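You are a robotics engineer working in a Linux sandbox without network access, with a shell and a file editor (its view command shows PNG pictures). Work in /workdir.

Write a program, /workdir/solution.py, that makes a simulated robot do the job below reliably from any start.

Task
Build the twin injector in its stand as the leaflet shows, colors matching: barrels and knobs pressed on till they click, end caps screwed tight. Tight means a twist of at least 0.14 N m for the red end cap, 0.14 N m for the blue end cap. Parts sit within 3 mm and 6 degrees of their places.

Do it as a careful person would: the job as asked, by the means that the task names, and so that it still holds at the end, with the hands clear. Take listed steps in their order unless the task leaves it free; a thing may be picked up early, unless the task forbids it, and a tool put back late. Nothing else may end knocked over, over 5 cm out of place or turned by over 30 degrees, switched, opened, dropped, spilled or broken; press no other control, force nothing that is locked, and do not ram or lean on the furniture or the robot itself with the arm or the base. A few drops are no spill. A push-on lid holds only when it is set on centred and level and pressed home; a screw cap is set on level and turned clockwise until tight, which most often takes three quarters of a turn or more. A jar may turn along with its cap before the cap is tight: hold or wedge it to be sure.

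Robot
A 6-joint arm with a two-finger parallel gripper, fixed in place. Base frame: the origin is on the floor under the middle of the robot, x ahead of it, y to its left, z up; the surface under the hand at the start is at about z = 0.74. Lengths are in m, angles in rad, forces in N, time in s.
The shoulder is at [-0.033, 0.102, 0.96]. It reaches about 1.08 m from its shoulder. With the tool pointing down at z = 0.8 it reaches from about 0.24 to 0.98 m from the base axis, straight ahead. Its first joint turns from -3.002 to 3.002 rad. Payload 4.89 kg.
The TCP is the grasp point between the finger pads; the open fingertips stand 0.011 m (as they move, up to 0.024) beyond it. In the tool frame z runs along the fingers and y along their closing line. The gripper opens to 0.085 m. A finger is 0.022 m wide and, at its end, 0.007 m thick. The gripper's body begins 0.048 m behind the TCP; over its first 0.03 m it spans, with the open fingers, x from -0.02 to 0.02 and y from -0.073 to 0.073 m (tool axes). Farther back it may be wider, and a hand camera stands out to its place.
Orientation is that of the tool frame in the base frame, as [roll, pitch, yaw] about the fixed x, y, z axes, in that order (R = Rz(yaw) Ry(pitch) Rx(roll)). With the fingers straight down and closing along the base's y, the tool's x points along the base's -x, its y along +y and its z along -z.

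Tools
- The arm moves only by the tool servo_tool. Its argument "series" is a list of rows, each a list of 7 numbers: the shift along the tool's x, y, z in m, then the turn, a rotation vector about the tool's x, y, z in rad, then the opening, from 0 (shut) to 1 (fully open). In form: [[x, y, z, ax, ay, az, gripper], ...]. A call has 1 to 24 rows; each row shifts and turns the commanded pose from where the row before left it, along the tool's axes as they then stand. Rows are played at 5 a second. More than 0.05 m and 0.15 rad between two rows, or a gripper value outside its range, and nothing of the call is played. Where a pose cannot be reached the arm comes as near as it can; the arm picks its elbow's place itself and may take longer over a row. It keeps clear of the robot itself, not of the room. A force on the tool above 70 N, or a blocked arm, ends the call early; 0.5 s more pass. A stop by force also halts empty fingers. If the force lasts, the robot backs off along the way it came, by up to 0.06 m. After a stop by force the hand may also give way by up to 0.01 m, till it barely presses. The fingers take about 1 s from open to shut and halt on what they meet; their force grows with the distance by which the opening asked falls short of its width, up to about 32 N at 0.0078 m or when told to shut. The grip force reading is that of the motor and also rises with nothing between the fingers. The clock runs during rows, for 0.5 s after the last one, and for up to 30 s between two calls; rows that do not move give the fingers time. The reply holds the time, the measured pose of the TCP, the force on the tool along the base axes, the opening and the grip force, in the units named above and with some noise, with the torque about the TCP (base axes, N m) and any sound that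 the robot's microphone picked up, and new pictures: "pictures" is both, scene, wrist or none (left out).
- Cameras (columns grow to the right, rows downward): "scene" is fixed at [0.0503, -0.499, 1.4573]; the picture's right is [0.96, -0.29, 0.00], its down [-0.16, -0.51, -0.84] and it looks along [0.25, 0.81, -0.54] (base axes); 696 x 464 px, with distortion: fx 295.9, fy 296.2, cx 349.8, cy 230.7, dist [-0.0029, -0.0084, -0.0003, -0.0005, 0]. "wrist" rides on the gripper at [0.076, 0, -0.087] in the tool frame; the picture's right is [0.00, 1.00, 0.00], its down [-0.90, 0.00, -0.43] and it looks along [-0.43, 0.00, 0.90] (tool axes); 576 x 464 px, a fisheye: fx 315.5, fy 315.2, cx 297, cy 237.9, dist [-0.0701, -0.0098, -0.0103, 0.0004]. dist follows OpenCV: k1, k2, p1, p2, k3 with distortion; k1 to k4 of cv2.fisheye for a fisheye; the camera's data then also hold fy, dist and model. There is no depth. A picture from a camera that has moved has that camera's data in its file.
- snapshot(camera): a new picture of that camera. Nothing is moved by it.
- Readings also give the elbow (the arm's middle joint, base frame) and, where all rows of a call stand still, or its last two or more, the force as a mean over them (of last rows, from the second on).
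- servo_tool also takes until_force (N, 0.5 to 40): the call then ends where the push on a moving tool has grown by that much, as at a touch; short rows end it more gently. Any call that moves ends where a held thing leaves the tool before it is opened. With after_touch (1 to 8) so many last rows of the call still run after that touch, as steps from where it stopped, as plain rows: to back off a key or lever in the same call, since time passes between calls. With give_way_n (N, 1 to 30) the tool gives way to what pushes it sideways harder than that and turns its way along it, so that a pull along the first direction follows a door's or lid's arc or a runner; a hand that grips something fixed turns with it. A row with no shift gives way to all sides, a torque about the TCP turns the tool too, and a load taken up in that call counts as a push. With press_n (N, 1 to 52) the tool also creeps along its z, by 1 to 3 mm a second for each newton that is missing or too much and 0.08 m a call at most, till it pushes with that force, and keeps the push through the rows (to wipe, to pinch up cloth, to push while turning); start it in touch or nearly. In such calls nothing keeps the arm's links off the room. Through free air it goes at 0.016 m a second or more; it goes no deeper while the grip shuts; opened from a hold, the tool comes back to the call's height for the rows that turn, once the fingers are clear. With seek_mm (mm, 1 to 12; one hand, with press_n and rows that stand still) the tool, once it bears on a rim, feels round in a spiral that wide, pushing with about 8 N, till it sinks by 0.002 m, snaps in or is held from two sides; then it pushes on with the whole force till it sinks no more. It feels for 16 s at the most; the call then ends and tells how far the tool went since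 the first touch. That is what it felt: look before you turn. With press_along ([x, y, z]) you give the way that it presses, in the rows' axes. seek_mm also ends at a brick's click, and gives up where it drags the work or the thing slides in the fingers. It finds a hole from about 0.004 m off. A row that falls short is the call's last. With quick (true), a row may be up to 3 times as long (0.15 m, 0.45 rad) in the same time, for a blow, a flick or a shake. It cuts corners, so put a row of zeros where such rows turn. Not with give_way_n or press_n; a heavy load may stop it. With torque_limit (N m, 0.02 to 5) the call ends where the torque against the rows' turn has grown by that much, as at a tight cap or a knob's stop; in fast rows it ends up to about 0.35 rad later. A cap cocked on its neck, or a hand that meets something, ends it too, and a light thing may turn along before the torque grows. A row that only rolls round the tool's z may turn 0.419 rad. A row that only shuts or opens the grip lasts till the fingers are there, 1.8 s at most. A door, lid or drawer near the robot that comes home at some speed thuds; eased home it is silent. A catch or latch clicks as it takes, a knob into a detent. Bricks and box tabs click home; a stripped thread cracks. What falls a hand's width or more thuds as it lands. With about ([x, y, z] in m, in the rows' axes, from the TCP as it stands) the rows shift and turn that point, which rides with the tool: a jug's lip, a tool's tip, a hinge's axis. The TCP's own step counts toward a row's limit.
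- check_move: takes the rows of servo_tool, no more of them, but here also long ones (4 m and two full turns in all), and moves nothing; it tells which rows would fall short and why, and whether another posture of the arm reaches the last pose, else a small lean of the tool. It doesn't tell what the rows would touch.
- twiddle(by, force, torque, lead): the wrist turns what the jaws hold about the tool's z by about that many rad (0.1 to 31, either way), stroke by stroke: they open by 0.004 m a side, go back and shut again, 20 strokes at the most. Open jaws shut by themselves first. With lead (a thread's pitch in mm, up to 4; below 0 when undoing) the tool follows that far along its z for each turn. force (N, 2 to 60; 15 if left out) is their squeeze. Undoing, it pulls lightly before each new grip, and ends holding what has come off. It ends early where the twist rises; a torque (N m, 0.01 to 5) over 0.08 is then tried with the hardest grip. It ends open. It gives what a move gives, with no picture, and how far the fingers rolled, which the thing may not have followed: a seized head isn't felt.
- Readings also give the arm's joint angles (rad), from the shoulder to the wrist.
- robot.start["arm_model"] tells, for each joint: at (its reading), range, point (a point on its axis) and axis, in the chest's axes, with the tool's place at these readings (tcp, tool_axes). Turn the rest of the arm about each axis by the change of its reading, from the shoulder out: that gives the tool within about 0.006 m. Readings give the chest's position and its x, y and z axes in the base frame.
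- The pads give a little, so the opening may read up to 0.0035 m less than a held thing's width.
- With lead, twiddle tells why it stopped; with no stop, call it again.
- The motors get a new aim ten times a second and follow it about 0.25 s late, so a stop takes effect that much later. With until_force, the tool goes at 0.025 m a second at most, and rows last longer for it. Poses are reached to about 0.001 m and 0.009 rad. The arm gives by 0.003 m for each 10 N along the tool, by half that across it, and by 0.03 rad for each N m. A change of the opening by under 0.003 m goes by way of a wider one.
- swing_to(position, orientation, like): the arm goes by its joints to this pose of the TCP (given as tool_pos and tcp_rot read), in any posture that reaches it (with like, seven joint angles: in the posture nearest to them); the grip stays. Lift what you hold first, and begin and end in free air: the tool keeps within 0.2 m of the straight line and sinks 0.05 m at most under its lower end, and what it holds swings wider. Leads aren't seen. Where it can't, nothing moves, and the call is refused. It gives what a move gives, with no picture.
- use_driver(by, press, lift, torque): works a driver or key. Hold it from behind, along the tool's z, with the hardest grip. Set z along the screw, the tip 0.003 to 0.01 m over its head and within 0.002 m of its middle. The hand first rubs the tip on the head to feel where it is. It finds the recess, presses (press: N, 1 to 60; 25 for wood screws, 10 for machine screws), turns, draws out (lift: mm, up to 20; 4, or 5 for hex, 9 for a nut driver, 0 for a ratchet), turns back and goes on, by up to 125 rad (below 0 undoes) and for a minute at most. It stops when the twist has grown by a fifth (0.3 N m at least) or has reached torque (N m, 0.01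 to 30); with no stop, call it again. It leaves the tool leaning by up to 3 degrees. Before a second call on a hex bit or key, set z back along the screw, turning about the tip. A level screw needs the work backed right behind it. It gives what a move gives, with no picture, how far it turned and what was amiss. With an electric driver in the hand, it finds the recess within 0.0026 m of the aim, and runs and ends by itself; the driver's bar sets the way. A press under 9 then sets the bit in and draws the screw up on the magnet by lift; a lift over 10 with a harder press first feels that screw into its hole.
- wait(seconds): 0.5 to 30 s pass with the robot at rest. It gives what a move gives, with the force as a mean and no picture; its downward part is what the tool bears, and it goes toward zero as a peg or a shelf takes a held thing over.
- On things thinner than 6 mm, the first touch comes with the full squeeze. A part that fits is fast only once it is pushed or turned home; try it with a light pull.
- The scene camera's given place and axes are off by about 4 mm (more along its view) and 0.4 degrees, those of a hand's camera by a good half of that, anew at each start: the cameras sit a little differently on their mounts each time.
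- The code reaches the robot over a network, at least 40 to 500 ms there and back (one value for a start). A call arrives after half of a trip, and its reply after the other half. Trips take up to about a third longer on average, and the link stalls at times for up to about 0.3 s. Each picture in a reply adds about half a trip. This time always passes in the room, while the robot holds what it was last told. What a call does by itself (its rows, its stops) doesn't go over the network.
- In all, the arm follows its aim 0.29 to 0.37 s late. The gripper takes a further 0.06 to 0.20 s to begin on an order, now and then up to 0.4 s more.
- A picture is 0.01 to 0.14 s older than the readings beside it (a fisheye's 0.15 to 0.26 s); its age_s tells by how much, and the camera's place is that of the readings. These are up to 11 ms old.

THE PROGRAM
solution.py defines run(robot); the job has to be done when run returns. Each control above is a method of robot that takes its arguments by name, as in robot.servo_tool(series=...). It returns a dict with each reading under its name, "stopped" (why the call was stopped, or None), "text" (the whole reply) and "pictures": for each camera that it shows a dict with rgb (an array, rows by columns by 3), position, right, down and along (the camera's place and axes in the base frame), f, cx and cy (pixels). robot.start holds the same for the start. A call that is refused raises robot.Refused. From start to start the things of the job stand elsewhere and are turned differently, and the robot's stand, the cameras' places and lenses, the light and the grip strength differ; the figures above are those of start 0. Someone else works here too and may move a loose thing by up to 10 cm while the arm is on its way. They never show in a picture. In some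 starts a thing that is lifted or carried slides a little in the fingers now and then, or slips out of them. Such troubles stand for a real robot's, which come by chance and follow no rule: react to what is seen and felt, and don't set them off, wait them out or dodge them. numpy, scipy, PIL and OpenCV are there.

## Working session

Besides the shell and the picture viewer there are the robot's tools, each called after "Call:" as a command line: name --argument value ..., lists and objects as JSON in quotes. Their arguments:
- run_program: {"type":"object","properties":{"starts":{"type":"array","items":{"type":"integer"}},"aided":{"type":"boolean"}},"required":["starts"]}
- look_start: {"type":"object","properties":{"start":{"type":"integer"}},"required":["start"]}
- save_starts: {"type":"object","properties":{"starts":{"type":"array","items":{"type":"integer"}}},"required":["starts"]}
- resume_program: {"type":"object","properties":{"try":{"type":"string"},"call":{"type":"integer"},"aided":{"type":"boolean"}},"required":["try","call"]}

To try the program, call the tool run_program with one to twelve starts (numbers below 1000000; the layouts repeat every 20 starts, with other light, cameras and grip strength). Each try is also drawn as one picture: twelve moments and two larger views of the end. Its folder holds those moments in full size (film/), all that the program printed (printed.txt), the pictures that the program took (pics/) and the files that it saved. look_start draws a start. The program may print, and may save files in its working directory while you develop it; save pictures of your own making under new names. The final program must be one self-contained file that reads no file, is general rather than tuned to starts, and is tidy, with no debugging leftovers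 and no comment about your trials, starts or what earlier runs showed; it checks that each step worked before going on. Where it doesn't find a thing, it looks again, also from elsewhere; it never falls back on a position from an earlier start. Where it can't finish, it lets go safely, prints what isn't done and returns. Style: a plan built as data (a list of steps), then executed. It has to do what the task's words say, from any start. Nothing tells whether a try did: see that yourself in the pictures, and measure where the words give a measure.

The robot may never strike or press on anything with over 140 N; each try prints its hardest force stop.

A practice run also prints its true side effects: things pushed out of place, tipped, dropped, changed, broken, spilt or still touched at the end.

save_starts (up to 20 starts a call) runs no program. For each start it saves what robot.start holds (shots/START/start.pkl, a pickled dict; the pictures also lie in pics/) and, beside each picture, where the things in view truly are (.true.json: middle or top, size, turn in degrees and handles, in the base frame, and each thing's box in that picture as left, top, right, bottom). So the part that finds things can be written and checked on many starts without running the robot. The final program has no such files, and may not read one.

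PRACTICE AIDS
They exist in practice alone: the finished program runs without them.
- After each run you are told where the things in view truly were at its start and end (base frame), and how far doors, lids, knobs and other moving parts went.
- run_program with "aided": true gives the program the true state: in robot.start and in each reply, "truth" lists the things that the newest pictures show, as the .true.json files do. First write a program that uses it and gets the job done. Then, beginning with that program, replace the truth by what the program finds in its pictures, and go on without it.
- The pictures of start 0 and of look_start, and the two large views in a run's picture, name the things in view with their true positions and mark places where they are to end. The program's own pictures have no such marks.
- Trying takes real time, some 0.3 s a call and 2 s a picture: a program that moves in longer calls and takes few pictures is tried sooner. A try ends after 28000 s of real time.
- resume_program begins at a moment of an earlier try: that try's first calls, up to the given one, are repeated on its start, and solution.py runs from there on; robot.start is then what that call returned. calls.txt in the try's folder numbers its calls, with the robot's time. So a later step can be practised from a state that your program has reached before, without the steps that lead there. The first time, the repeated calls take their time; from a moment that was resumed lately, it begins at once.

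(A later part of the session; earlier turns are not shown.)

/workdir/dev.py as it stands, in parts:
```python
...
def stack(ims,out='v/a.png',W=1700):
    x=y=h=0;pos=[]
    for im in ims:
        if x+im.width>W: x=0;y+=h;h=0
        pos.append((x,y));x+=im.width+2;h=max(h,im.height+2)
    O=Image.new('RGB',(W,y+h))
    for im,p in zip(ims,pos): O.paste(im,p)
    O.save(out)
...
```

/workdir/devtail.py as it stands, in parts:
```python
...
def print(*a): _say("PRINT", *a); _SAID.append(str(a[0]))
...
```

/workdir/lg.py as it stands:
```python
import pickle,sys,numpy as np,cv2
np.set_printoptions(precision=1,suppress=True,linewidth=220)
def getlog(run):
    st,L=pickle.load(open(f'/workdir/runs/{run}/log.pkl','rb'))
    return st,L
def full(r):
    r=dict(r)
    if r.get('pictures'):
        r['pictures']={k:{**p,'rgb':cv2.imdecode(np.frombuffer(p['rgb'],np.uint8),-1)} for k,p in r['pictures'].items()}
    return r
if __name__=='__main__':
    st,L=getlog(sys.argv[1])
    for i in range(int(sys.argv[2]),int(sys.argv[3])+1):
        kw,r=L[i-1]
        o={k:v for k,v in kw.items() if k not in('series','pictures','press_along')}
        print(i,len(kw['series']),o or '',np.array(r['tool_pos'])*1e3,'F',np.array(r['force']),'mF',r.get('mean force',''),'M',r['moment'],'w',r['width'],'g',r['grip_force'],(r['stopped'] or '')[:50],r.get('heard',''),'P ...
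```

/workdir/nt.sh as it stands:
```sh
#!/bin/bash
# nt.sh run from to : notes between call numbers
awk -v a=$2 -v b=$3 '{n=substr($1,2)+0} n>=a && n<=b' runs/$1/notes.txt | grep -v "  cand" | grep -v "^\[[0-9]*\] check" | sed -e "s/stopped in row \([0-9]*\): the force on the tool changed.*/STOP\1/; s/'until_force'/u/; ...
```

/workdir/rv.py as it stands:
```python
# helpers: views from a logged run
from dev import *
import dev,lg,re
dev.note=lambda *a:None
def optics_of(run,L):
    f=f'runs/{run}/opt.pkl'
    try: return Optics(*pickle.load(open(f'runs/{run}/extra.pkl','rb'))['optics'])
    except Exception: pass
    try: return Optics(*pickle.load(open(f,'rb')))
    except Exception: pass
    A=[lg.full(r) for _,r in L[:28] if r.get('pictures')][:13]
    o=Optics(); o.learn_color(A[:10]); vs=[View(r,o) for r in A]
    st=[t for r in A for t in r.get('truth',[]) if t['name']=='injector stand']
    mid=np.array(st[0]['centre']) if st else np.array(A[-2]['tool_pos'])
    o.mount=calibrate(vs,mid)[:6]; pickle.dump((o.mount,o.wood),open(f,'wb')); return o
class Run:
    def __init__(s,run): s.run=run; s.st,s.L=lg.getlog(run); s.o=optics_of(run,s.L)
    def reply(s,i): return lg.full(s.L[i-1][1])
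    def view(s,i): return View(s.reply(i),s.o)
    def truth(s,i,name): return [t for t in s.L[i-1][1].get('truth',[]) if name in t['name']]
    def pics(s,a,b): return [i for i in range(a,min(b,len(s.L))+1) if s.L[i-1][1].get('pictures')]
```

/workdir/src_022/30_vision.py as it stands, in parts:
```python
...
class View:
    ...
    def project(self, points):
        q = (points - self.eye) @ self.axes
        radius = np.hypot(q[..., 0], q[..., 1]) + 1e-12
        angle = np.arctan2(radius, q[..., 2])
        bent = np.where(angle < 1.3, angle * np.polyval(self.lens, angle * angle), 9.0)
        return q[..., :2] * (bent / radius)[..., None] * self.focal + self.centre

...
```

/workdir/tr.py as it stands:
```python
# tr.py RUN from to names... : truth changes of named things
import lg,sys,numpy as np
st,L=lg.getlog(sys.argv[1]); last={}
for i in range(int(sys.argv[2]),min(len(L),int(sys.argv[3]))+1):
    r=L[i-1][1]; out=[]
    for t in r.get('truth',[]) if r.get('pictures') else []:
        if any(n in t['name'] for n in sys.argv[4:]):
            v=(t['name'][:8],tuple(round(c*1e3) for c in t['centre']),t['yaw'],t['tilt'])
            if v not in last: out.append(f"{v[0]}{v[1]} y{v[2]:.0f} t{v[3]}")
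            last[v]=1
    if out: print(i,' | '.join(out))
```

Call:
run_program --starts '[20,21,22,23,25,26,28,29,31,33,34,37]' --aided true

```text
start 20: the program ran to its end; ended at 794 s after 340 calls; force stops 0; side effects: none; picture: runs/023_start20/film.png
truly, at the start (base frame, m): injector stand middle [0.618, 0.187, 0.766], turned 141.0 degrees; blending block middle [0.241, 0.337, 0.765], turned -171.0 degrees; plunger middle [0.846, 0.159, 0.817], turned 102.0 degrees; plunger middle [0.908, 0.054, 0.817], turned 169.0 degrees; gold yoke middle [0.703, 0.027, 0.746], turned 141.0 degrees; red barrel middle [0.608, 0.45, 0.799], turned -167.0 degrees; red end cap middle [0.453, 0.122, 0.749], turned 127.0 degrees; push-on knob middle [0.57, 0.03, 0.752], turned 2.0 degrees; blue barrel middle [0.511, 0.294, 0.799], turned 113.0 degrees; blue end cap middle [0.735, 0.29, 0.749], turned -102.0 degrees; push-on knob middle [0.871, -0.004, 0.752], turned -118.0 degrees; barrel board middle [0.352, 0.377, 0.751], turned -50.0 degrees; leaflet middle [0.836, 0.44, 0.873], turned -47.0 degrees
truly, at the end (base frame, m): injector stand middle [0.618, 0.187, 0.766], turned 141.0 degrees; blending block middle [0.618, 0.187, 0.784], turned 141.0 degrees; plunger middle [0.59, 0.21, 0.892], turned 159.0 degrees; gold yoke middle [0.618, 0.187, 0.955], turned 142.0 degrees; red barrel middle [0.646, 0.165, 0.854], turned 135.0 degrees; red end cap middle [0.646, 0.165, 0.91], turned 98.0 degrees; push-on knob middle [0.59, 0.21, 0.973], turned -27.0 degrees; blue barrel middle [0.59, 0.21, 0.854], turned 55.0 degrees; blue end cap middle [0.59, 0.21, 0.91], turned -140.0 degrees; push-on knob middle [0.647, 0.165, 0.973], turned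 -146.0 degrees; leaflet middle [0.836, 0.44, 0.873], turned -47.0 degrees; barrel board middle [0.352, 0.377, 0.751], turned -50.0 degrees
2 troubles, 2 drops; The injector is built. calls 338 cpu 106 grip 43.6

start 21: the program ran to its end; ended at 818 s after 347 calls; force stops 0; side effects: none; picture: runs/023_start21/film.png
truly, at the start (base frame, m): injector stand middle [0.627, 0.111, 0.766], turned -180.0 degrees; blending block middle [0.295, 0.288, 0.765], turned -138.0 degrees; plunger middle [0.751, -0.16, 0.817], turned -161.0 degrees; plunger middle [0.618, 0.376, 0.817], turned -146.0 degrees; gold yoke middle [0.898, 0.029, 0.746], turned -9.0 degrees; red barrel middle [0.729, 0.281, 0.799], turned 27.0 degrees; red end cap middle [0.615, -0.089, 0.749], turned 170.0 degrees; push-on knob middle [0.762, -0.027, 0.752], turned 37.0 degrees; blue barrel middle [0.554, 0.443, 0.799], turned -101.0 degrees; blue end cap middle [0.781, -0.224, 0.749], turned 45.0 degrees; push-on knob middle [0.868, -0.142, 0.752], turned -174.0 degrees
truly, at the end (base frame, m): injector stand middle [0.627, 0.111, 0.766], turned -180.0 degrees; blending block middle [0.627, 0.111, 0.784], turned -180.0 degrees; plunger middle [0.592, 0.111, 0.891], turned -165.0 degrees; plunger middle [0.664, 0.112, 0.891], turned 164.0 degrees; gold yoke middle [0.628, 0.111, 0.955], turned 1.0 degrees; red barrel middle [0.663, 0.112, 0.853], turned -13.0 degrees; red end cap middle [0.663, 0.112, 0.91], turned 158.0 degrees; push-on knob middle [0.592, 0.111, 0.973], turned 46.0 degrees; blue barrel middle [0.591, 0.111, 0.854], turned -157.0 degrees; blue end cap middle [0.592, 0.111, 0.91], turned 49.0 degrees; push-on knob middle [0.664, 0.112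, 0.973], turned -153.0 degrees; barrel board middle [0.387, 0.362, 0.751], turned -47.0 degrees; leaflet middle [0.818, 0.44, 0.873], turned -44.0 degrees
2 troubles, 0 drops; The injector is built. calls 347 cpu 102 grip 44.5

start 22: the program ran to its end; ended at 1220 s after 465 calls; force stops 0; side effects: ti knob0 on the floor; picture: runs/023_start22/film.png
truly, at the start (base frame, m): injector stand middle [0.755, 0.085, 0.766], turned -49.0 degrees; blending block middle [0.696, 0.257, 0.764], turned -46.0 degrees; plunger middle [0.912, 0.168, 0.817], turned 108.0 degrees; plunger middle [0.954, 0.008, 0.817], turned 162.0 degrees; gold yoke middle [0.625, 0.067, 0.746], turned 133.0 degrees; red barrel middle [0.853, 0.209, 0.799], turned -107.0 degrees; red end cap middle [0.922, -0.084, 0.749], turned -141.0 degrees; push-on knob middle [0.814, -0.087, 0.752], turned 98.0 degrees; blue barrel middle [0.455, 0.162, 0.799], turned -81.0 degrees; blue end cap middle [1.044, -0.185, 0.749], turned -31.0 degrees; push-on knob middle [0.977, 0.193, 0.752], turned 53.0 degrees
truly, at the end (base frame, m): injector stand middle [0.755, 0.085, 0.766], turned -49.0 degrees; blending block middle [0.755, 0.086, 0.784], turned -49.0 degrees; plunger middle [0.732, 0.113, 0.891], turned 80.0 degrees; plunger middle [0.779, 0.059, 0.892], turned 116.0 degrees; gold yoke middle [0.756, 0.086, 0.955], turned 131.0 degrees; red barrel middle [0.732, 0.113, 0.853], turned -145.0 degrees; red end cap middle [0.732, 0.113, 0.91], turned -162.0 degrees; blue barrel middle [0.779, 0.059, 0.854], turned -126.0 degrees; blue end cap middle [0.779, 0.059, 0.91], turned -59.0 degrees; push-on knob middle [0.732, 0.113, 0.973], turned -65.0 degrees
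5 troubles, 4 drops; Giving up: the knob is not in sight calls 459 cpu 238 grip 24.7

start 23: the program ran to its end; ended at 1036 s after 432 calls; force stops 0; side effects: none; picture: runs/023_start23/film.png
truly, at the start (base frame, m): injector stand middle [0.599, 0.222, 0.766], turned -130.0 degrees; blending block middle [0.431, 0.584, 0.765], turned 78.0 degrees; plunger middle [0.638, 0.062, 0.817], turned -62.0 degrees; plunger middle [0.721, -0.152, 0.817], turned -18.0 degrees; gold yoke middle [0.777, -0.042, 0.746], turned 82.0 degrees; red barrel middle [0.732, 0.084, 0.799], turned -108.0 degrees; red end cap middle [0.525, 0.046, 0.749], turned 145.0 degrees; push-on knob middle [0.887, -0.161, 0.752], turned -12.0 degrees; blue barrel middle [0.486, 0.292, 0.799], turned 46.0 degrees; blue end cap middle [0.874, 0.087, 0.749], turned -20.0 degrees; push-on knob middle [0.849, 0.024, 0.752], turned -144.0 degrees; barrel board middle [0.411, 0.418, 0.751], turned -46.0 degrees; leaflet middle [0.837, 0.404, 0.873], turned -52.0 degrees
truly, at the end (base frame, m): injector stand middle [0.599, 0.222, 0.766], turned -130.0 degrees; blending block middle [0.6, 0.222, 0.784], turned -130.0 degrees; plunger middle [0.576, 0.195, 0.891], turned -15.0 degrees; gold yoke middle [0.599, 0.222, 0.955], turned -130.0 degrees; red barrel middle [0.623, 0.249, 0.853], turned -69.0 degrees; red end cap middle [0.623, 0.249, 0.91], turned -16.0 degrees; push-on knob middle [0.622, 0.249, 0.973], turned 61.0 degrees; blue barrel middle [0.577, 0.194, 0.853], turned 18.0 degrees; blue end cap middle [0.577, 0.194, 0.91], turned -58.0 degrees; push-on knob middle [0.576, 0.195, 0.973], turned -85.0 degrees; leaflet middle [0.837, 0.404, 0.873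], turned -52.0 degrees; barrel board middle [0.411, 0.418, 0.751], turned -46.0 degrees
4 troubles, 4 drops; The injector is built. calls 425 cpu 128 grip 36.3

start 25: the program ran to its end; ended at 877 s after 380 calls; force stops 0; side effects: none; picture: runs/023_start25/film.png
truly, at the start (base frame, m): injector stand middle [0.551, 0.054, 0.766], turned 145.0 degrees; blending block middle [0.489, 0.391, 0.764], turned -27.0 degrees; plunger middle [0.761, 0.107, 0.817], turned -52.0 degrees; plunger middle [0.694, -0.218, 0.817], turned 42.0 degrees; gold yoke middle [0.827, -0.098, 0.746], turned -105.0 degrees; red barrel middle [0.631, 0.139, 0.799], turned 156.0 degrees; red end cap middle [0.728, 0.018, 0.749], turned -101.0 degrees; push-on knob middle [1.002, 0.054, 0.752], turned -96.0 degrees; blue barrel middle [0.693, 0.174, 0.799], turned 51.0 degrees; blue end cap middle [0.603, -0.125, 0.749], turned -137.0 degrees; push-on knob middle [0.681, 0.09, 0.752], turned -38.0 degrees; barrel board middle [0.396, 0.283, 0.751], turned -45.0 degrees; leaflet middle [0.809, 0.342, 0.873], turned -44.0 degrees
truly, at the end (base frame, m): injector stand middle [0.551, 0.054, 0.766], turned 145.0 degrees; blending block middle [0.551, 0.055, 0.784], turned 145.0 degrees; plunger middle [0.521, 0.076, 0.892], turned -78.0 degrees; plunger middle [0.581, 0.035, 0.892], turned 30.0 degrees; gold yoke middle [0.551, 0.056, 0.955], turned -36.0 degrees; red barrel middle [0.58, 0.034, 0.854], turned 111.0 degrees; red end cap middle [0.58, 0.034, 0.91], turned -135.0 degrees; push-on knob middle [0.581, 0.035, 0.973], turned -142.0 degrees; blue barrel middle [0.521, 0.076, 0.854], turned 24.0 degrees; blue end cap middle [0.521, 0.076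, 0.91], turned -134.0 degrees; push-on knob middle [0.521, 0.077, 0.973], turned -77.0 degrees; barrel board middle [0.396, 0.283, 0.751], turned -45.0 degrees; leaflet middle [0.809, 0.342, 0.873], turned -44.0 degrees
3 troubles, 1 drops; The injector is built. calls 378 cpu 122 grip 32.6

start 26: the program ran to its end; ended at 1135 s after 559 calls; force stops 0; side effects: ti knob0 is still touched; picture: runs/023_start26/film.png
truly, at the start (base frame, m): injector stand middle [0.868, 0.026, 0.766], turned -125.0 degrees; blending block middle [0.755, 0.136, 0.764], turned -131.0 degrees; plunger middle [0.662, -0.079, 0.817], turned -62.0 degrees; plunger middle [0.699, -0.14, 0.817], turned -22.0 degrees; gold yoke middle [0.586, -0.192, 0.746], turned 117.0 degrees; red barrel middle [0.796, 0.232, 0.799], turned -50.0 degrees; red end cap middle [0.63, -0.007, 0.749], turned 101.0 degrees; push-on knob middle [0.73, -0.019, 0.752], turned 148.0 degrees; blue barrel middle [0.839, 0.303, 0.799], turned 63.0 degrees; blue end cap middle [0.778, -0.214, 0.749], turned 1.0 degrees; push-on knob middle [0.898, -0.12, 0.752], turned -81.0 degrees
truly, at the end (base frame, m): injector stand middle [0.865, 0.028, 0.766], turned -125.0 degrees; blending block middle [0.864, 0.028, 0.784], turned -125.0 degrees; plunger middle [0.885, 0.058, 0.891], turned -69.0 degrees; plunger middle [0.844, -0.001, 0.891], turned -41.0 degrees; gold yoke middle [0.864, 0.028, 0.955], turned -125.0 degrees; red barrel middle [0.885, 0.058, 0.853], turned -98.0 degrees; red end cap middle [0.885, 0.058, 0.91], turned 83.0 degrees; push-on knob middle [0.842, -0.002, 1.023], turned 72.0 degrees; blue barrel middle [0.844, -0.001, 0.853], turned 53.0 degrees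; blue end cap middle [0.844, -0.001, 0.91], turned 2.0 degrees; push-on knob middle [0.885, 0.058, 0.973], turned -5.0 degrees; leaflet middle [1.0, -0.248, 0.873], turned -135.0 degrees; barrel board middle [0.99, 0.24, 0.751], turned -135.0 degrees
16 troubles, 2 drops; Giving up: the knob on the blue side could not be  calls 556 cpu 143 grip 30.6

start 28: the program ran to its end; ended at 2384 s after 1107 calls; force stops 0; side effects: ti knob1 is still touched; picture: runs/023_start28/film.png
truly, at the start (base frame, m): injector stand middle [0.593, 0.106, 0.766], turned -131.0 degrees; blending block middle [0.506, 0.457, 0.764], turned -125.0 degrees; plunger middle [0.848, -0.266, 0.817], turned 77.0 degrees; plunger middle [0.818, -0.032, 0.817], turned -178.0 degrees; gold yoke middle [0.822, 0.107, 0.746], turned 106.0 degrees; red barrel middle [0.652, 0.362, 0.799], turned 73.0 degrees; red end cap middle [0.958, 0.0, 0.749], turned -73.0 degrees; push-on knob middle [0.759, -0.192, 0.752], turned 5.0 degrees; blue barrel middle [0.416, 0.109, 0.799], turned -129.0 degrees; blue end cap middle [0.787, -0.105, 0.749], turned -9.0 degrees; push-on knob middle [0.664, -0.059, 0.752], turned -54.0 degrees; barrel board middle [0.467, 0.283, 0.751], turned -45.0 degrees
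truly, at the end (base frame, m): injector stand middle [0.593, 0.106, 0.766], turned -131.0 degrees; blending block middle [0.594, 0.106, 0.784], turned -131.0 degrees; plunger middle [0.571, 0.079, 0.891], turned 151.0 degrees; gold yoke middle [0.593, 0.106, 0.955], turned -130.0 degrees; red barrel middle [0.617, 0.133, 0.853], turned 23.0 degrees; red end cap middle [0.617, 0.133, 0.91], turned -149.0 degrees; push-on knob middle [0.617, 0.134, 0.973], turned 85.0 degrees; blue barrel middle [0.57, 0.079, 0.853], turned -60.0 degrees; blue end cap middle [0.57, 0.079, 0.91], turned -28.0 degrees; push-on knob middle [0.57, 0.08, 0.98], turned -115.0 degrees; barrel board middle [0.467, 0.283, 0.751], turned -45.0 degrees; leaflet middle [0.956, 0.251, 0.873], turned -51.0 degrees
^^^^^^
  File "solution.py", line 1965, in servo_tool
    if len(_LOG) > _MOST: raise RuntimeError("call budget")
                          ^^^^^^^^^^^^^^^^^^^^^^^^^^^^^^^^^
RuntimeError: call budget

9 troubles, 3 drops; calls 1101 cpu 182 grip 39.6

start 29: the program ran to its end; ended at 1041 s after 456 calls; force stops 0; side effects: none; picture: runs/023_start29/film.png
truly, at the start (base frame, m): injector stand middle [0.743, 0.075, 0.766], turned 110.0 degrees; blending block middle [0.671, 0.324, 0.764], turned -45.0 degrees; plunger middle [0.605, -0.074, 0.817], turned 162.0 degrees; plunger middle [0.772, -0.21, 0.817], turned -61.0 degrees; gold yoke middle [0.728, -0.108, 0.746], turned -32.0 degrees; red barrel middle [0.574, 0.133, 0.799], turned 29.0 degrees; red end cap middle [0.902, -0.002, 0.749], turned -66.0 degrees; push-on knob middle [0.942, -0.16, 0.752], turned 117.0 degrees; blue barrel middle [0.472, 0.09, 0.799], turned 175.0 degrees; blue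 end cap middle [0.842, -0.312, 0.749], turned -77.0 degrees; push-on knob middle [0.881, -0.086, 0.752], turned 152.0 degrees
truly, at the end (base frame, m): injector stand middle [0.743, 0.075, 0.766], turned 110.0 degrees; blending block middle [0.743, 0.075, 0.784], turned 110.0 degrees; gold yoke middle [0.744, 0.075, 0.955], turned -69.0 degrees; red barrel middle [0.755, 0.041, 0.854], turned -19.0 degrees; red end cap middle [0.756, 0.041, 0.91], turned -97.0 degrees; push-on knob middle [0.757, 0.041, 0.973], turned 67.0 degrees; blue barrel middle [0.731, 0.109, 0.853], turned -148.0 degrees; blue end cap middle [0.731, 0.109, 0.91], turned -127.0 degrees; push-on knob middle [0.73, 0.109, 0.973], turned 101.0 degrees; leaflet middle [0.959, 0.3, 0.873], turned -43.0 degrees; barrel board middle [0.467, 0.283, 0.751], turned -45.0 degrees
6 troubles, 6 drops; The injector is built. calls 444 cpu 125 grip 39.5

start 31: the program ran to its end; ended at 838 s after 359 calls; force stops 0; side effects: none; picture: runs/023_start31/film.png
truly, at the start (base frame, m): injector stand middle [0.649, 0.225, 0.766], turned -55.0 degrees; blending block middle [0.44, 0.102, 0.764], turned 156.0 degrees; plunger middle [0.613, -0.147, 0.817], turned -67.0 degrees; plunger middle [0.842, -0.199, 0.817], turned -123.0 degrees; gold yoke middle [0.716, -0.028, 0.746], turned -167.0 degrees; red barrel middle [0.514, 0.359, 0.799], turned 30.0 degrees; red end cap middle [0.607, -0.018, 0.749], turned -130.0 degrees; push-on knob middle [0.63, 0.06, 0.752], turned -67.0 degrees; blue barrel middle [0.483, 0.196, 0.799], turned 130.0 degrees; blue end cap middle [0.848, -0.031, 0.749], turned 44.0 degrees; push-on knob middle [0.745, 0.13, 0.752], turned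 -135.0 degrees
truly, at the end (base frame, m): injector stand middle [0.649, 0.225, 0.766], turned -55.0 degrees; blending block middle [0.649, 0.225, 0.784], turned -55.0 degrees; plunger middle [0.628, 0.254, 0.891], turned -42.0 degrees; plunger middle [0.67, 0.196, 0.891], turned -128.0 degrees; gold yoke middle [0.649, 0.225, 0.955], turned 126.0 degrees; red barrel middle [0.628, 0.255, 0.853], turned 6.0 degrees; red end cap middle [0.628, 0.255, 0.91], turned -107.0 degrees; push-on knob middle [0.628, 0.254, 0.973], turned -111.0 degrees; blue barrel middle [0.67, 0.195, 0.853], turned 66.0 degrees; blue end cap middle [0.67, 0.195, 0.91], turned 31.0 degrees; push-on knob middle [0.67, 0.196, 0.973], turned 171.0 degrees; leaflet middle [0.74, 0.406, 0.873], turned -46.0 degrees; barrel board middle [0.361, 0.318, 0.751], turned -45.0 degrees
3 troubles, 1 drops; The injector is built. calls 358 cpu 107 grip 33.3

start 33: the program ran to its end; ended at 810 s after 198 calls; force stops 0; side effects: none; picture: runs/023_start33/film.png
truly, at the start (base frame, m): injector stand middle [0.67, -0.245, 0.766], turned -120.0 degrees; blending block middle [0.429, -0.105, 0.764], turned -177.0 degrees; plunger middle [0.522, -0.271, 0.817], turned -42.0 degrees; plunger middle [0.683, -0.399, 0.817], turned 138.0 degrees; gold yoke middle [0.62, -0.586, 0.746], turned 90.0 degrees; red barrel middle [0.626, 0.147, 0.799], turned 62.0 degrees; red end cap middle [0.452, -0.209, 0.749], turned -167.0 degrees; push-on knob middle [0.547, -0.345, 0.752], turned 82.0 degrees; blue barrel middle [0.383, 0.073, 0.799], turned 151.0 degrees; blue end cap middle [0.523, -0.463, 0.749], turned -11.0 degrees; push-on knob middle [0.593, -0.713, 0.752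], turned -6.0 degrees
truly, at the end (base frame, m): injector stand middle [0.67, -0.245, 0.766], turned -120.0 degrees; blending block middle [0.609, -0.184, 0.759], turned -119.0 degrees; plunger middle [0.522, -0.271, 0.817], turned -42.0 degrees; plunger middle [0.683, -0.399, 0.817], turned 138.0 degrees; gold yoke middle [0.62, -0.586, 0.746], turned 90.0 degrees; red barrel middle [0.626, 0.147, 0.799], turned 62.0 degrees; red end cap middle [0.452, -0.209, 0.749], turned -167.0 degrees; push-on knob middle [0.547, -0.345, 0.752], turned 82.0 degrees; blue barrel middle [0.383, 0.073, 0.799], turned 151.0 degrees; blue end cap middle [0.523, -0.463, 0.749], turned -11.0 degrees; push-on knob middle [0.593, -0.713, 0.752], turned -6.0 degrees; barrel board middle [0.53, 0.02, 0.751], turned -90.0 degrees; leaflet middle [0.9, -0.261, 0.873], turned -92.0 degrees
15 troubles, 1 drops; Giving up: the block could not be built in calls 196 cpu 285 grip 22.7

start 34: the program ran to its end; ended at 537 s after 97 calls; force stops 0; side effects: ti block on the floor; picture: runs/023_start34/film.png
truly, at the start (base frame, m): injector stand middle [0.607, 0.198, 0.766], turned 31.0 degrees; blending block middle [0.212, 0.293, 0.765], turned 45.0 degrees; plunger middle [0.72, -0.17, 0.817], turned -42.0 degrees; plunger middle [0.868, 0.14, 0.817], turned -43.0 degrees; gold yoke middle [0.543, -0.035, 0.746], turned -171.0 degrees; red barrel middle [0.426, 0.163, 0.799], turned -10.0 degrees; red end cap middle [0.612, -0.11, 0.749], turned -1.0 degrees; push-on knob middle [0.666, -0.189, 0.752], turned -64.0 degrees; blue barrel middle [0.524, 0.387, 0.799], turned 64.0 degrees; blue end cap middle [0.503, 0.085, 0.749], turned 139.0 degrees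; push-on knob middle [0.719, 0.105, 0.752], turned 140.0 degrees; leaflet middle [0.742, 0.398, 0.873], turned -43.0 degrees; barrel board middle [0.345, 0.337, 0.751], turned -32.0 degrees
truly, at the end (base frame, m): injector stand middle [0.607, 0.198, 0.766], turned 31.0 degrees; plunger middle [0.72, -0.17, 0.817], turned -42.0 degrees; plunger middle [0.868, 0.14, 0.817], turned -43.0 degrees; gold yoke middle [0.543, -0.035, 0.746], turned -171.0 degrees; red barrel middle [0.426, 0.163, 0.799], turned -10.0 degrees; red end cap middle [0.612, -0.11, 0.749], turned -1.0 degrees; push-on knob middle [0.666, -0.189, 0.752], turned -64.0 degrees; blue barrel middle [0.524, 0.387, 0.799], turned 64.0 degrees; blue end cap middle [0.503, 0.085, 0.749], turned 139.0 degrees; push-on knob middle [0.719, 0.105, 0.752], turned 140.0 degrees; leaflet middle [0.742, 0.398, 0.873], turned -43.0 degrees; barrel board middle [0.345, 0.337, 0.751], turned -32.0 degrees
2 troubles, 1 drops; Giving up: the block is not in sight calls 95 cpu 210 grip 39.9

start 37: the program ran to its end; ended at 1286 s after 399 calls; force stops 0; side effects: none; picture: runs/023_start37/film.png
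truly, at the start (base frame, m): injector stand middle [0.621, -0.052, 0.766], turned 134.0 degrees; blending block middle [0.531, 0.367, 0.764], turned -171.0 degrees; plunger middle [0.677, -0.182, 0.817], turned -41.0 degrees; plunger middle [0.769, 0.065, 0.817], turned 76.0 degrees; gold yoke middle [0.49, 0.081, 0.746], turned -145.0 degrees; red barrel middle [0.638, 0.277, 0.799], turned 178.0 degrees; red end cap middle [0.741, -0.008, 0.749], turned -15.0 degrees; push-on knob middle [0.748, -0.179, 0.752], turned -109.0 degrees; blue barrel middle [0.452, 0.182, 0.799], turned 21.0 degrees; blue end cap middle [0.777, -0.073, 0.749], turned -136.0 degrees; push-on knob middle [0.809, 0.134, 0.752], turned 62.0 degrees
truly, at the end (base frame, m): injector stand middle [0.621, -0.052, 0.766], turned 134.0 degrees; blending block middle [0.621, -0.051, 0.784], turned 134.0 degrees; plunger middle [0.647, -0.078, 0.892], turned -27.0 degrees; plunger middle [0.432, 0.365, 0.768], turned 146.0 degrees; gold yoke middle [0.49, 0.081, 0.746], turned -145.0 degrees; red barrel middle [0.646, -0.077, 0.854], turned 152.0 degrees; red end cap middle [0.821, -0.02, 0.749], turned -16.0 degrees; push-on knob middle [0.748, -0.179, 0.752], turned -109.0 degrees; blue barrel middle [0.596, -0.025, 0.854], turned 87.0 degrees; blue end cap middle [0.777, -0.073, 0.749], turned -136.0 degrees; push-on knob middle [0.809, 0.134, 0.752], turned 62.0 degrees; leaflet middle [0.854, 0.34, 0.873], turned -40.0 degrees; seal grease tin middle [1.223, 0.064, 0.767], turned -50.0 degrees
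13 troubles, 2 drops; Giving up: the plunger on the blue side could not  calls 396 cpu 277 grip 21.5
```

```bash
cd /workdir; cat > dr.sh <<'E'
#!/bin/bash
# dr.sh run from to: troubles, finds and transfers
awk -v a=${2:-16} -v b=${3:-9999} '{n=substr($1,2)+0} n>=a && n<=b' runs/$1/notes.txt | grep "DROP\|PRINT\|found\|transfer" | sed -e 's/PRINT [^:]*: //; s/== transfer/T/; s/ *\([0-9]\)\.[0-9]*/\1/g; s/ h[0-9]* c[0-9]*//' | cut -c1-${4:-100}
E
chmod +x dr.sh; for s in 20 22 23 25 26 28 29 31 33 34 37; do grep -A400 "DROP" runs/023_start$s/notes.txt | grep "DROP\|found\|has left" | grep -A2 DROP | grep -v "^--" | sed -e 's/PRINT//; s/: the part has left the fingers//' | tr '\n' ' ' | sed -e 's/\[[0-9]*\] DROP/\nDROP/g' | sed -e "s/^/$s /" | cut -c1-150| grep DROP; done
```

```text
20 DROP at [576.8  85.  848. ] [32]  block [39] found block [577.5  85.8 740. ] t0.0 y141.2 
20 DROP at [ 652.8  273.1 1074.2] [134]  plunger on the blue side [141] found plunger [652.9 272.9 740. ] t0.0 y0.0 
22 DROP at [714.1 -16.4 841.9] [25]  block [32] found block [710.4 -19.6 740. ] t0.0 y-49.6 
22 DROP at [ 891.4   -1.9 1027.2] [138]  plunger on the blue side [145] found plunger [892.5  -1.  740. ] t0.0 y0.0 
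22 DROP at [ 800.1  180.8 1021.8] [185]  red cap [192] found red cap [800.4 181.5 740. ] t0.0 y-0.2 
22 DROP at [ 718.7   82.5 1020.4] [383]  knob on the red side [413] found knob [731.2 114.3 961.4] t0.0 y-48.5 
23 DROP at [448.3 576.6 910.9] [26]  block [33] found block [444.6 563.  739.3] t2.5 y72.3 
23 DROP at [692.5 178.9 932.6] [65]  red barrel [72] found red barrel [706.  167.1 758.9] t90.0 y137.1 
23 DROP at [ 692.7  179.5 1021.9] [193]  red cap [200] found red cap [693.2 179.3 740. ] t0.0 y-0.3 
23 DROP at [686.8 130.3 994.8] [354]  yoke [361] found yoke [686.7 130.5 740.1] t0.0 y-152.1 
25 DROP at [628.4 154.7 928. ] [70]  blue barrel [77] found blue barrel [627.8 156.4 740. ] t0.0 y-0.0 
26 DROP at [867.7  25.7 818.7] [71] found block [863.3  29.1 759.4] t0.0 y-125.0 [98] found red barrel [883.9  58.4 793.1] t0.0 y-124.9 
26 DROP at [ 840.8   -0.2 1021.9] [386]  knob on the blue side [394] found knob [851.4 121.9 753.4] t90.0 y-85.4 
28 DROP at [695.   64.1 888.3] [28]  block [35] found block [694.5  67.9 740. ] t0.0 y-130.9 
28 DROP at [ 689.3   59.  1019.9] [158]  red cap [165] found red cap [679.9   5.2 740. ] t0.0 y-0.1 
28 DROP at [ 659.6   92.8 1019.9] [317]  knob on the red side [324] found knob [ 856.1 -179.8  753.4] t90.0 y107.0 
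29 DROP at [606.6 118.8 974.8] [44]  red barrel [51] found red barrel [607.  119.6 740. ] t0.0 y-0.0 
29 DROP at [744.8 123.7 953.1] [91]  blue barrel [101] found blue barrel [767.1 131.6 758.9] t90.0 y-160.2 
29 DROP at [ 754.6   41.1 1069.5] [172]  plunger on the red side [179] found plunger [754.8  41.7 813.9] t0.0 y109.6 
29 DROP at [ 787.2 -179.6  958.5] [189]  plunger on the blue side [196] found plunger [ 787.5 -178.6  740. ] t0.0 y-0.0 
29 DROP at [ 730.2  110.5 1000.2] [310]  blue cap [317] found blue cap [731.6 110.2 905. ] t0.0 y109.7 
29 DROP at [ 755.9   44.  1000.7] [421] found knob [757.   41.6 963.3] t0.0 y109.5 [441] found knob [731.3 109.1 960.7] t0.0 y110.5 
31 DROP at [669.5 197.4 997.9] [220]  blue cap [227] found blue cap [669.6 194.5 904.9] t0.0 y-54.8 
33 DROP at [ 589.9 -188.4  848.1] [24]  block [31] found block [ 591.  -174.7  745.8] t54.0 y-120.1 
34 DROP at [329.1 338.  931.5] [27]  block [34] found block [334.8 333.3 783.8] t90.0 y38.4 
37 DROP at [597.1 -24.4 933.3] [92]  blue barrel [125] found blue barrel [611.6 -15.5 813.8] t119.2 y47.3 
37 DROP at [ 659.7   37.1 1071.2] [251]  plunger on the blue side [258] found plunger [675.   38.4 755.7] t94.7 y-6.2 
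```

```bash
cd /workdir; echo 34; ./dr.sh 023_start34 16 60; ./nt.sh 023_start34 34 52 130 | head -24; python3 tr.py 023_start34 20 60 blending; echo 33; ./dr.sh 023_start33 16 70;  python3 tr.py 023_start33 20 60 blending
```

```text
34
[18] found block [217 299 742] t21 y44
[18] T block final (0, 0, 34) from [209 291 780] t171 y-135 to [609 200 799] t150 y-148 59 59
[26] DROP at [329 338  931]
[27] the part has left the fingers
[34] found block [334 333 783] t90 y38
[34] T block BENCH (-36, 0, 34) from [336 291 795] t135 y-141 to [ 85 585 774] t135 y-110 44 44
[48] found block [ 57 608 798] t89 y102
[34] built block s0.09 m0.00 n332 d[ 0.  -0.   0.3] r[-0.   0.   0.2]
[34] found block [334.8 333.3 783.8] t90.0 y38.4
[34] == transfer block BENCH (-36, 0, 34) h2.3 c5.0 from [336.7 291.4 795.3] t135.0 y-141.6 to [ 85.4 585.7 774.2] t135.0 y-110.0 
[36] target block s0.96 m1.00 n147 d[-0.3  0.5  0. ] r[ 0.   0.  -1.6]
[37] target block s0.80 m1.00 n179 d[ 0.8 -0.1  0. ] r[-0.   0.  -4.9]
[39] 16 {u: 6} [336.1 291.7 797. ] F [-0.6  0.1  0.3] Mz 0.03 w 0.0436   
[41] target block s0.77 m0.81 n106 d[-0.3  0.6  0. ] r[ 0.   0.  -9.3]
[43] load block s0.42/0.77 n108 d[-0.9  0.3 -0.2] r[ 0.  0. -0.]
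[43] slid block s0.59 m0.76 n109 d[-0.8  0.4 -1.2] r[-1.5  0.8 -0.9]
[45] 9 {u: 3} [ 85.1 586.7 775. ] F [-0.6  0.3 -3. ] Mz 0.01 w 0.028 STOP7
[48] 9 {} [ 84.6 586.2 911. ] F [ 1.5  0.3 -0.3] Mz 0.02 w 0.0444  thud, thud 
[48] found block [ 57.3 608.5 798.6] t89.9 y102.1
20 blending(212, 293, 765) y45 t21
25 blending(211, 294, 765) y45 t21
32 blending(350, 314, 784) y39 t90
41 blending(350, 314, 784) y38 t90
43 blending(82, 599, 935) y170 t90
48 blending(-131, 371, 74) y174 t105
51 blending(-116, 276, 22) y137 t90
33
[23] DROP at [ 589 -188  848]
[24] the part has left the fingers
[31] found block [ 591  -174  745] t54 y-120
[31] T block BENCH (36, 0, 34) from [ 595 -207  776] t129 y35 to [446 395 772] t127 y-150 44 44
[37] the fingers did not get round the block
[44] found block [ 592 -175  745] t54 y-118
[44] T block BENCH (36, 0, 34) from [ 597  -208   776] t129 y36 to [446 395 772] t127 y-150 44 44
[50] the fingers did not get round the block
[57] found block [ 592 -175  745] t54 y-118
[57] T block BENCH (36, 0, 34) from [ 597 -207  776] t129 y36 to [446 395 772] t127 y-150 44 44
[63] the fingers did not get round the block
[70] found block [ 592 -175  745] t54 y-118
[70] T block BENCH (36, 0, 34) from [ 596 -207  776] t129 y36 to [446 395 772] t127 y-150 44 44
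22 blending(429, -105, 764) y-177 t0
29 blending(608, -184, 759) y-120 t54
42 blending(609, -184, 759) y-119 t54
```

```bash
cd /workdir; echo 37; ./dr.sh 023_start37 85 330 110; python3 tr.py 023_start37 250 330 plunger; echo 22; ./dr.sh 023_start22 370 430; python3 tr.py 023_start22 370 430 knob
```

```text
37
[92] the part has left the fingers
[125] found blue barrel [611 -15 813] t119 y47
[129] found blue barrel [612  -9 820] t123 y45
[129] T blue barrel BENCH (0, 0, 91) from [667  46 778] t161 y45 to [225 534 767] t165 y-120 54 54
[149] found blue barrel [270 612 759 ] t90 y158
[149] T blue barrel BENCH (0, 0, 91) from [220 521 769] t135 y-119 to [245 569 841] t135 y-120 54 54
[162] found blue barrel [239 560 740 ] t0 y59
[162] T blue barrel final (0, 0, 91) from [241 563 840] t179 y-120 to [597 -24  894] t180 y163 54 54
[170] the part has left the fingers
[177] found blue barrel [429 468 740 ] t0 y-0
[177] T blue barrel final (0, 0, 91) from [429 468 840] t180 y-140 to [597 -24  894] t180 y163 54 54
[200] found blue barrel [596 -25 798] t0 y134
[200] T blue barrel final (0, 0, 91) from [596 -25 899] t180 y164 to [596 -25 899] t180 y164 54 54
[218] found blue barrel [596 -24 794] t0 y134
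[218] T plunger final (0, 0, 124) from [ 677 -181  875] t180 y150 to [646 -76 949] t180 y164 25 25
[239] found plunger [646 -77  816] t0 y133
[239] T plunger final (0, 0, 124) from [769  65 875] t180 y170 to [596 -25 949] t180 y163 25 25
[250] DROP at [ 659   37 1071]
[251] the part has left the fingers
[258] found plunger [675   38 755] t94 y-6
[258] T plunger BENCH (0, 0, 50) from [741   34 769] t136 y165 to [230 543 804] t127 y-120 17 25
[274] found plunger [237 561 740] t0 y59
[274] T plunger final (0, 0, 124) from [238 562  875] t179 y-120 to [597 -24 949] t180 y164 25 25
[286] the part has left the fingers
[293] found plunger [456 423 740 ] t0 y0
[293] T plunger final (0, 0, 124) from [456 423 875] t180 y-150 to [597 -24 949] t180 y164 25 25
[301] the fingers did not get round the plunger
[308] found plunger [720 503 759] t97 y65
[308] T plunger BENCH (0, 0, 50) from [723 546 768] t127 y87 to [278 612 773] t154 y-120 25 25
[311] the plunger is not as it was seen
[318] found plunger [615 814 755] t94 y144
[318] the plunger is not in reach
[325] found plunger [433 823 755] t94 y-129
[325] T plunger BENCH (0, 0, 50) from [391 773 769] t137 y-129 to [ 23 578 804] t127 y-100 25 25
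[327] T plunger BENCH (0, 0, 50) from [394 768 769] t137 y-129 to [ 23 578 804] t127 y-100 25 25
[329] the plunger is not as it was seen
256 plunger(647, -78, 892) y-27 t0 | plunger(759, 29, 750) y87 t95
266 plunger(759, 31, 749) y87 t95
269 plunger(244, 559, 983) y134 t0
274 plunger(240, 564, 817) y134 t0
284 plunger(240, 564, 818) y134 t0
291 plunger(432, 365, 768) y146 t80
22
[370] found yoke [755  86 949 ] t0 y-48
[370] T knob final (0, 0, 10) from [814 -86 767] t180 y160 to [731  113 988] t180 y131 43 43
[382] DROP at [ 718   82 1020]
[383] the part has left the fingers
[390] T knob final (0, 0, 10) from [973 187 773] t165 y-109 to [727 117 994] t165 y131 43 43
[413] found knob [731 114 961] t0 y-48
370 push-on (814, -87, 752) y98 t0 | push-on (977, 193, 752) y53 t0
380 push-on (815, -86, 752) y98 t0
382 push-on (694, 24, 1006) y69 t0
388 push-on (604, 450, 14) y50 t106
399 push-on (976, 193, 752) y54 t0
402 push-on (797, 176, 1005) y-66 t0
413 push-on (732, 113, 973) y-65 t0
```

```bash
cd /workdir; echo 26; ./dr.sh 023_start26 380 560 110 | uniq -f1 | head -24; python3 tr.py 023_start26 386 560 knob | cut -c1-100 | head; echo 28; ./dr.sh 023_start28 310 700 110 | head -24; python3 tr.py 023_start28 316 700 knob | cut -c1-100 | head -14; grep sink runs/023_start28/notes.txt | tail -22 | cut -d' ' -f3 | tr '\n' ' '
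```

```text
26
[385] DROP at [ 840   -0 1021]
[386] the part has left the fingers
[394] found knob [851 121 753] t90 y-85
[394] T knob BENCH (0, 0, 10) from [849 148 770 ] t135 y-85 to [ 567 -269  767] t135 y140 43 43
[405] the knob is not as it was seen
[412] found knob [852 122 753] t90 y-78
[412] T knob BENCH (0, 0, 10) from [846 149 770 ] t135 y-78 to [ 567 -269  767] t135 y140 43 43
[415] the knob is not as it was seen
[423] found knob [849 134 740 ] t0 y0
[423] T knob final (0, 0, 10) from [848 136 767] t172 y120 to [841  -2 988] t172 y-125 43 43
[530] the knob does not go in
[532] there is no room to set the knob down
[550] the knob on the blue side could not be built in
[556] knob on the blue side
392 push-on (851, 134, 753) y-48 t58 | push-on (885, 58, 973) y-5 t0
432 push-on (851, 135, 753) y-46 t61
435 push-on (799, 102, 1007) y69 t61
450 push-on (781, 62, 1005) y69 t60
466 push-on (779, 64, 1005) y70 t61
481 push-on (781, 61, 1006) y70 t61 | push-on (885, 57, 973) y-5 t0
499 push-on (779, 64, 1008) y70 t61
518 push-on (782, 64, 1009) y71 t61
28
[316] DROP at [ 659   92 1019]
[317] the part has left the fingers
[324] found knob [ 856 -179  753] t90 y107
[324] T knob final (0, 0, 10) from [ 759 -191  767] t180 y149 to [617 133 988] t180 y-130 43 43
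[345] found knob [616 133 961] t0 y-130
[345] T knob BENCH (0, 0, 10) from [ 859 -189  770] t180 y-73 to [ 701 -100  770] t180 y160 43 43
[347] the knob is not as it was seen
[355] found knob [ 860 -193  740 ] t0 y-0
[355] T knob final (0, 0, 10) from [ 860 -193  767] t180 y159 to [569  78 988] t180 y-130 43 43
[468] the knob does not go in
[476] found knob [698 -99 740 ] t0 y-19
[480] T knob final (0, 0, 10) from [698 -99 767] t179 y160 to [570  78 988] t180 y-130 43 43
[584] the knob does not go in
[592] found knob [701 -99 740 ] t0 y-20
[596] T knob final (0, 0, 10) from [700 -99 767] t179 y160 to [570  78 988] t180 y-130 43 43
316 push-on (759, -192, 752) y5 t0 | push-on (681, 71, 1004) y15 t0
322 push-on (861, -193, 752) y172 t180
335 push-on (679, 70, 1006) y85 t0
345 push-on (617, 133, 973) y85 t0
364 push-on (861, -193, 752) y172 t179
366 push-on (663, 39, 1005) y-118 t179
383 push-on (664, 43, 1004) y-118 t180
399 push-on (617, 134, 973) y85 t0 | push-on (664, 41, 1006) y-118 t180
416 push-on (664, 42, 1004) y-118 t180
435 push-on (662, 41, 1006) y-118 t180
452 push-on (665, 41, 1005) y-118 t180
471 push-on (702, -100, 800) y173 t179
476 push-on (700, -100, 752) y173 t180
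488 push-on (700, -99, 752) y174 t178
7.61 7.85 8.05 7.85 7.95 7.85 7.65 7.73 7.53 7.63 7.63 7.73 7.53 7.83 7.93 7.63 7.73 7.73 7.73 7.63 7.63  
```

```bash
cd /workdir; cat > crops.py <<'E'
# crops.py name half RUN:calls ... : brightened crops round the true thing
from rv import *
name,half=sys.argv[1],int(sys.argv[2]); ims=[]
for a in sys.argv[3:]:
    run,calls=a.split(':'); r=Run(run)
    for c in calls.split(','):
        cs=r.pics(*map(int,c.split('-'))) if '-' in c else [int(c)]
        for c in cs:
            v=r.view(c); last=[t for i in range(1,c+2) for t in r.truth(min(i,len(r.L)),name)]
            near=min(last[-2:],key=lambda t:np.linalg.norm(v.project(np.array(t['centre']))-[297,200])+1e3*(t['centre'][2]>.9))
            u=v.project(np.array(near['centre'])); x,y=int(u[0]-half),int(u[1]-half)
            rgb=(255*(v.rgb/255.)**0.6).astype(np.uint8)
            im=Image.fromarray(rgb).crop((x,y,x+2*half,y+2*half)).resize((240,240),Image.BICUBIC); ImageDraw.Draw(im).text((2,2),f"{run[-2:]}:{c} t{near['tilt']} y{near['yaw']}",fill=(0,255,0)); ims.append(im)
stack(ims)
E
rm -f v/*.png; python3 crops.py knob 45 023_start28:320-335,347-365 023_start26:390-433
```

```text
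(no output)
```

View /workdir/v/a.png

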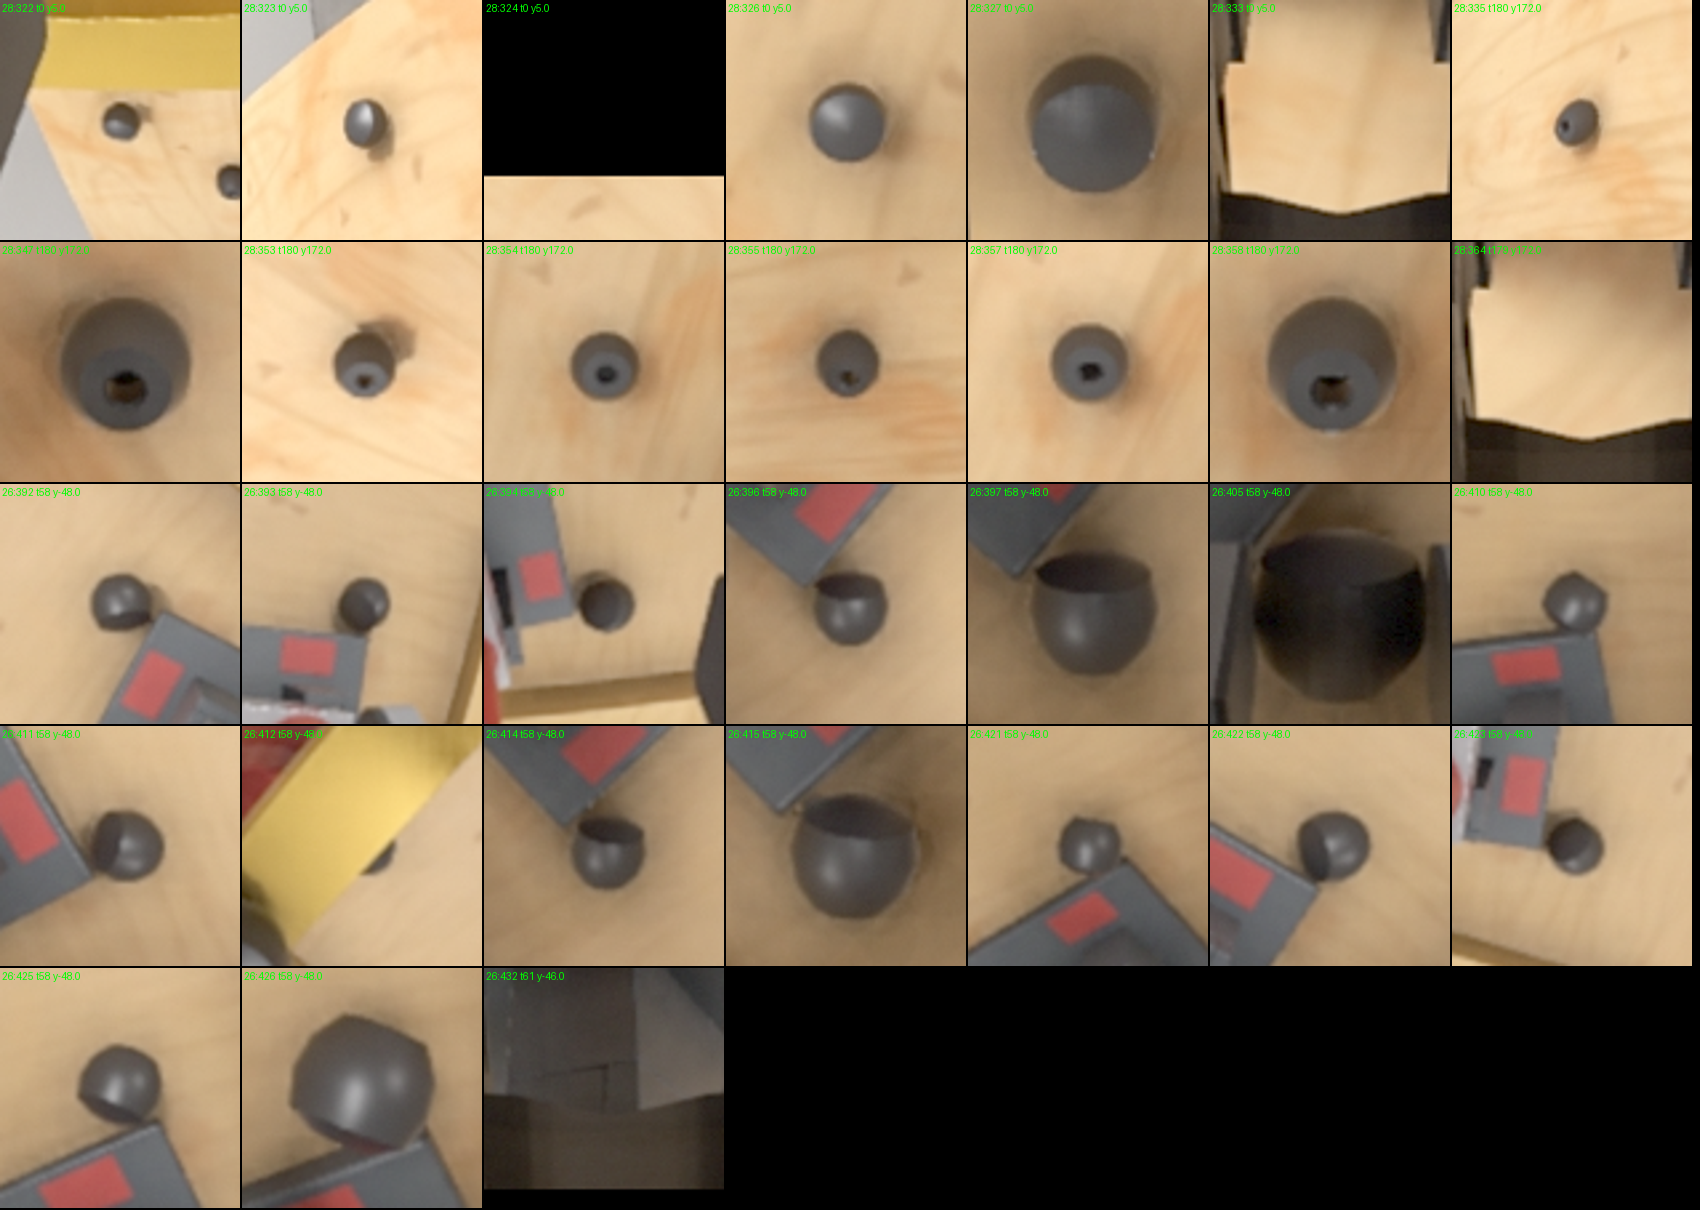

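```bash
cd /workdir; cat > slips.py <<'E'
import glob,sys,lg,numpy as np,re
for d in sorted(sum([glob.glob(f'runs/{p}_start*') for p in sys.argv[1:]],[])):
    run=d[5:]
    try: st,L=lg.getlog(run)
    except Exception: continue
    notes=open(d+'/notes.txt').read(); drops=[int(m)+1 for m in re.findall(r'\[(\d+)\] DROP',notes)]
    w=None;out=[];n=0
    for i,(kw,r) in enumerate(L,1):
        g=kw['series'][-1][6]
        if g>0: w=None; continue
        if w is None: w=r['width']; t0=r['time_s']; z0=r['tool_pos'][2]; n+= z0<0.88; continue
        if w>0.004 and r['width']<w-0.004:
            if i not in drops: out.append(f"lift{n} w{w*1e3:.0f} t{L[i-2][1]['time_s']-t0:.0f}-{r['time_s']-t0:.0f} dz{(r['tool_pos'][2]-z0)*1e3:.0f}")
            w=0
    sl=len(re.findall(r'slid',notes))
    if out: print(run,'lifts',n,'grip',max(r['grip_force'] for _,r in L),out,'slid',sl)
E
python3 slips.py 018 019 020 022 023; ls -d runs/01[89]_* runs/02[023]_* | wc -l; for s in 21 25 31; do grep PRINT runs/023_start$s/notes.txt | cut -c1-90; done
```

```text
018_start8 lifts 12 grip 34.4 ['lift4 w9 t0-2 dz73', 'lift6 w9 t0-2 dz73', 'lift11 w28 t5-7 dz269'] slid 0
019_start1 lifts 8 grip 29.6 ['lift8 w24 t9-10 dz234'] slid 0
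019_start12 lifts 12 grip 34.7 ['lift3 w37 t2-4 dz186'] slid 0
020_start1 lifts 17 grip 29.8 ['lift5 w9 t2-5 dz198', 'lift8 w9 t2-8 dz170'] slid 1
020_start10 lifts 7 grip 27.7 ['lift7 w37 t2-8 dz93'] slid 9
020_start12 lifts 4 grip 33.7 ['lift4 w37 t52-56 dz239'] slid 4
022_start19 lifts 11 grip 37.4 ['lift2 w38 t0-3 dz69'] slid 0
023_start21 lifts 12 grip 44.5 ['lift1 w44 t0-3 dz86'] slid 0
023_start25 lifts 13 grip 32.6 ['lift5 w9 t0-2 dz74', 'lift10 w24 t2-5 dz206'] slid 1
023_start26 lifts 13 grip 30.6 ['lift8 w24 t2-6 dz224'] slid 4
023_start31 lifts 12 grip 33.3 ['lift1 w44 t2-5 dz133', 'lift9 w24 t2-4 dz141'] slid 0
023_start37 lifts 13 grip 21.5 ['lift3 w38 t33-35 dz94', 'lift6 w38 t2-6 dz83', 'lift11 w9 t2-6 dz141'] slid 2
50
[22] PRINT block: the fingers did not get round the block
[38] PRINT block: the part has left the fingers
[347] PRINT The injector is built.
[70] PRINT blue barrel: the part has left the fingers
[107] PRINT plunger on the red side: the part has left the fingers
[300] PRINT yoke: the part has left the fingers
[378] PRINT The injector is built.
[24] PRINT block: the part has left the fingers
[220] PRINT blue cap: the part has left the fingers
[290] PRINT yoke: the part has left the fingers
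[358] PRINT The injector is built.
```

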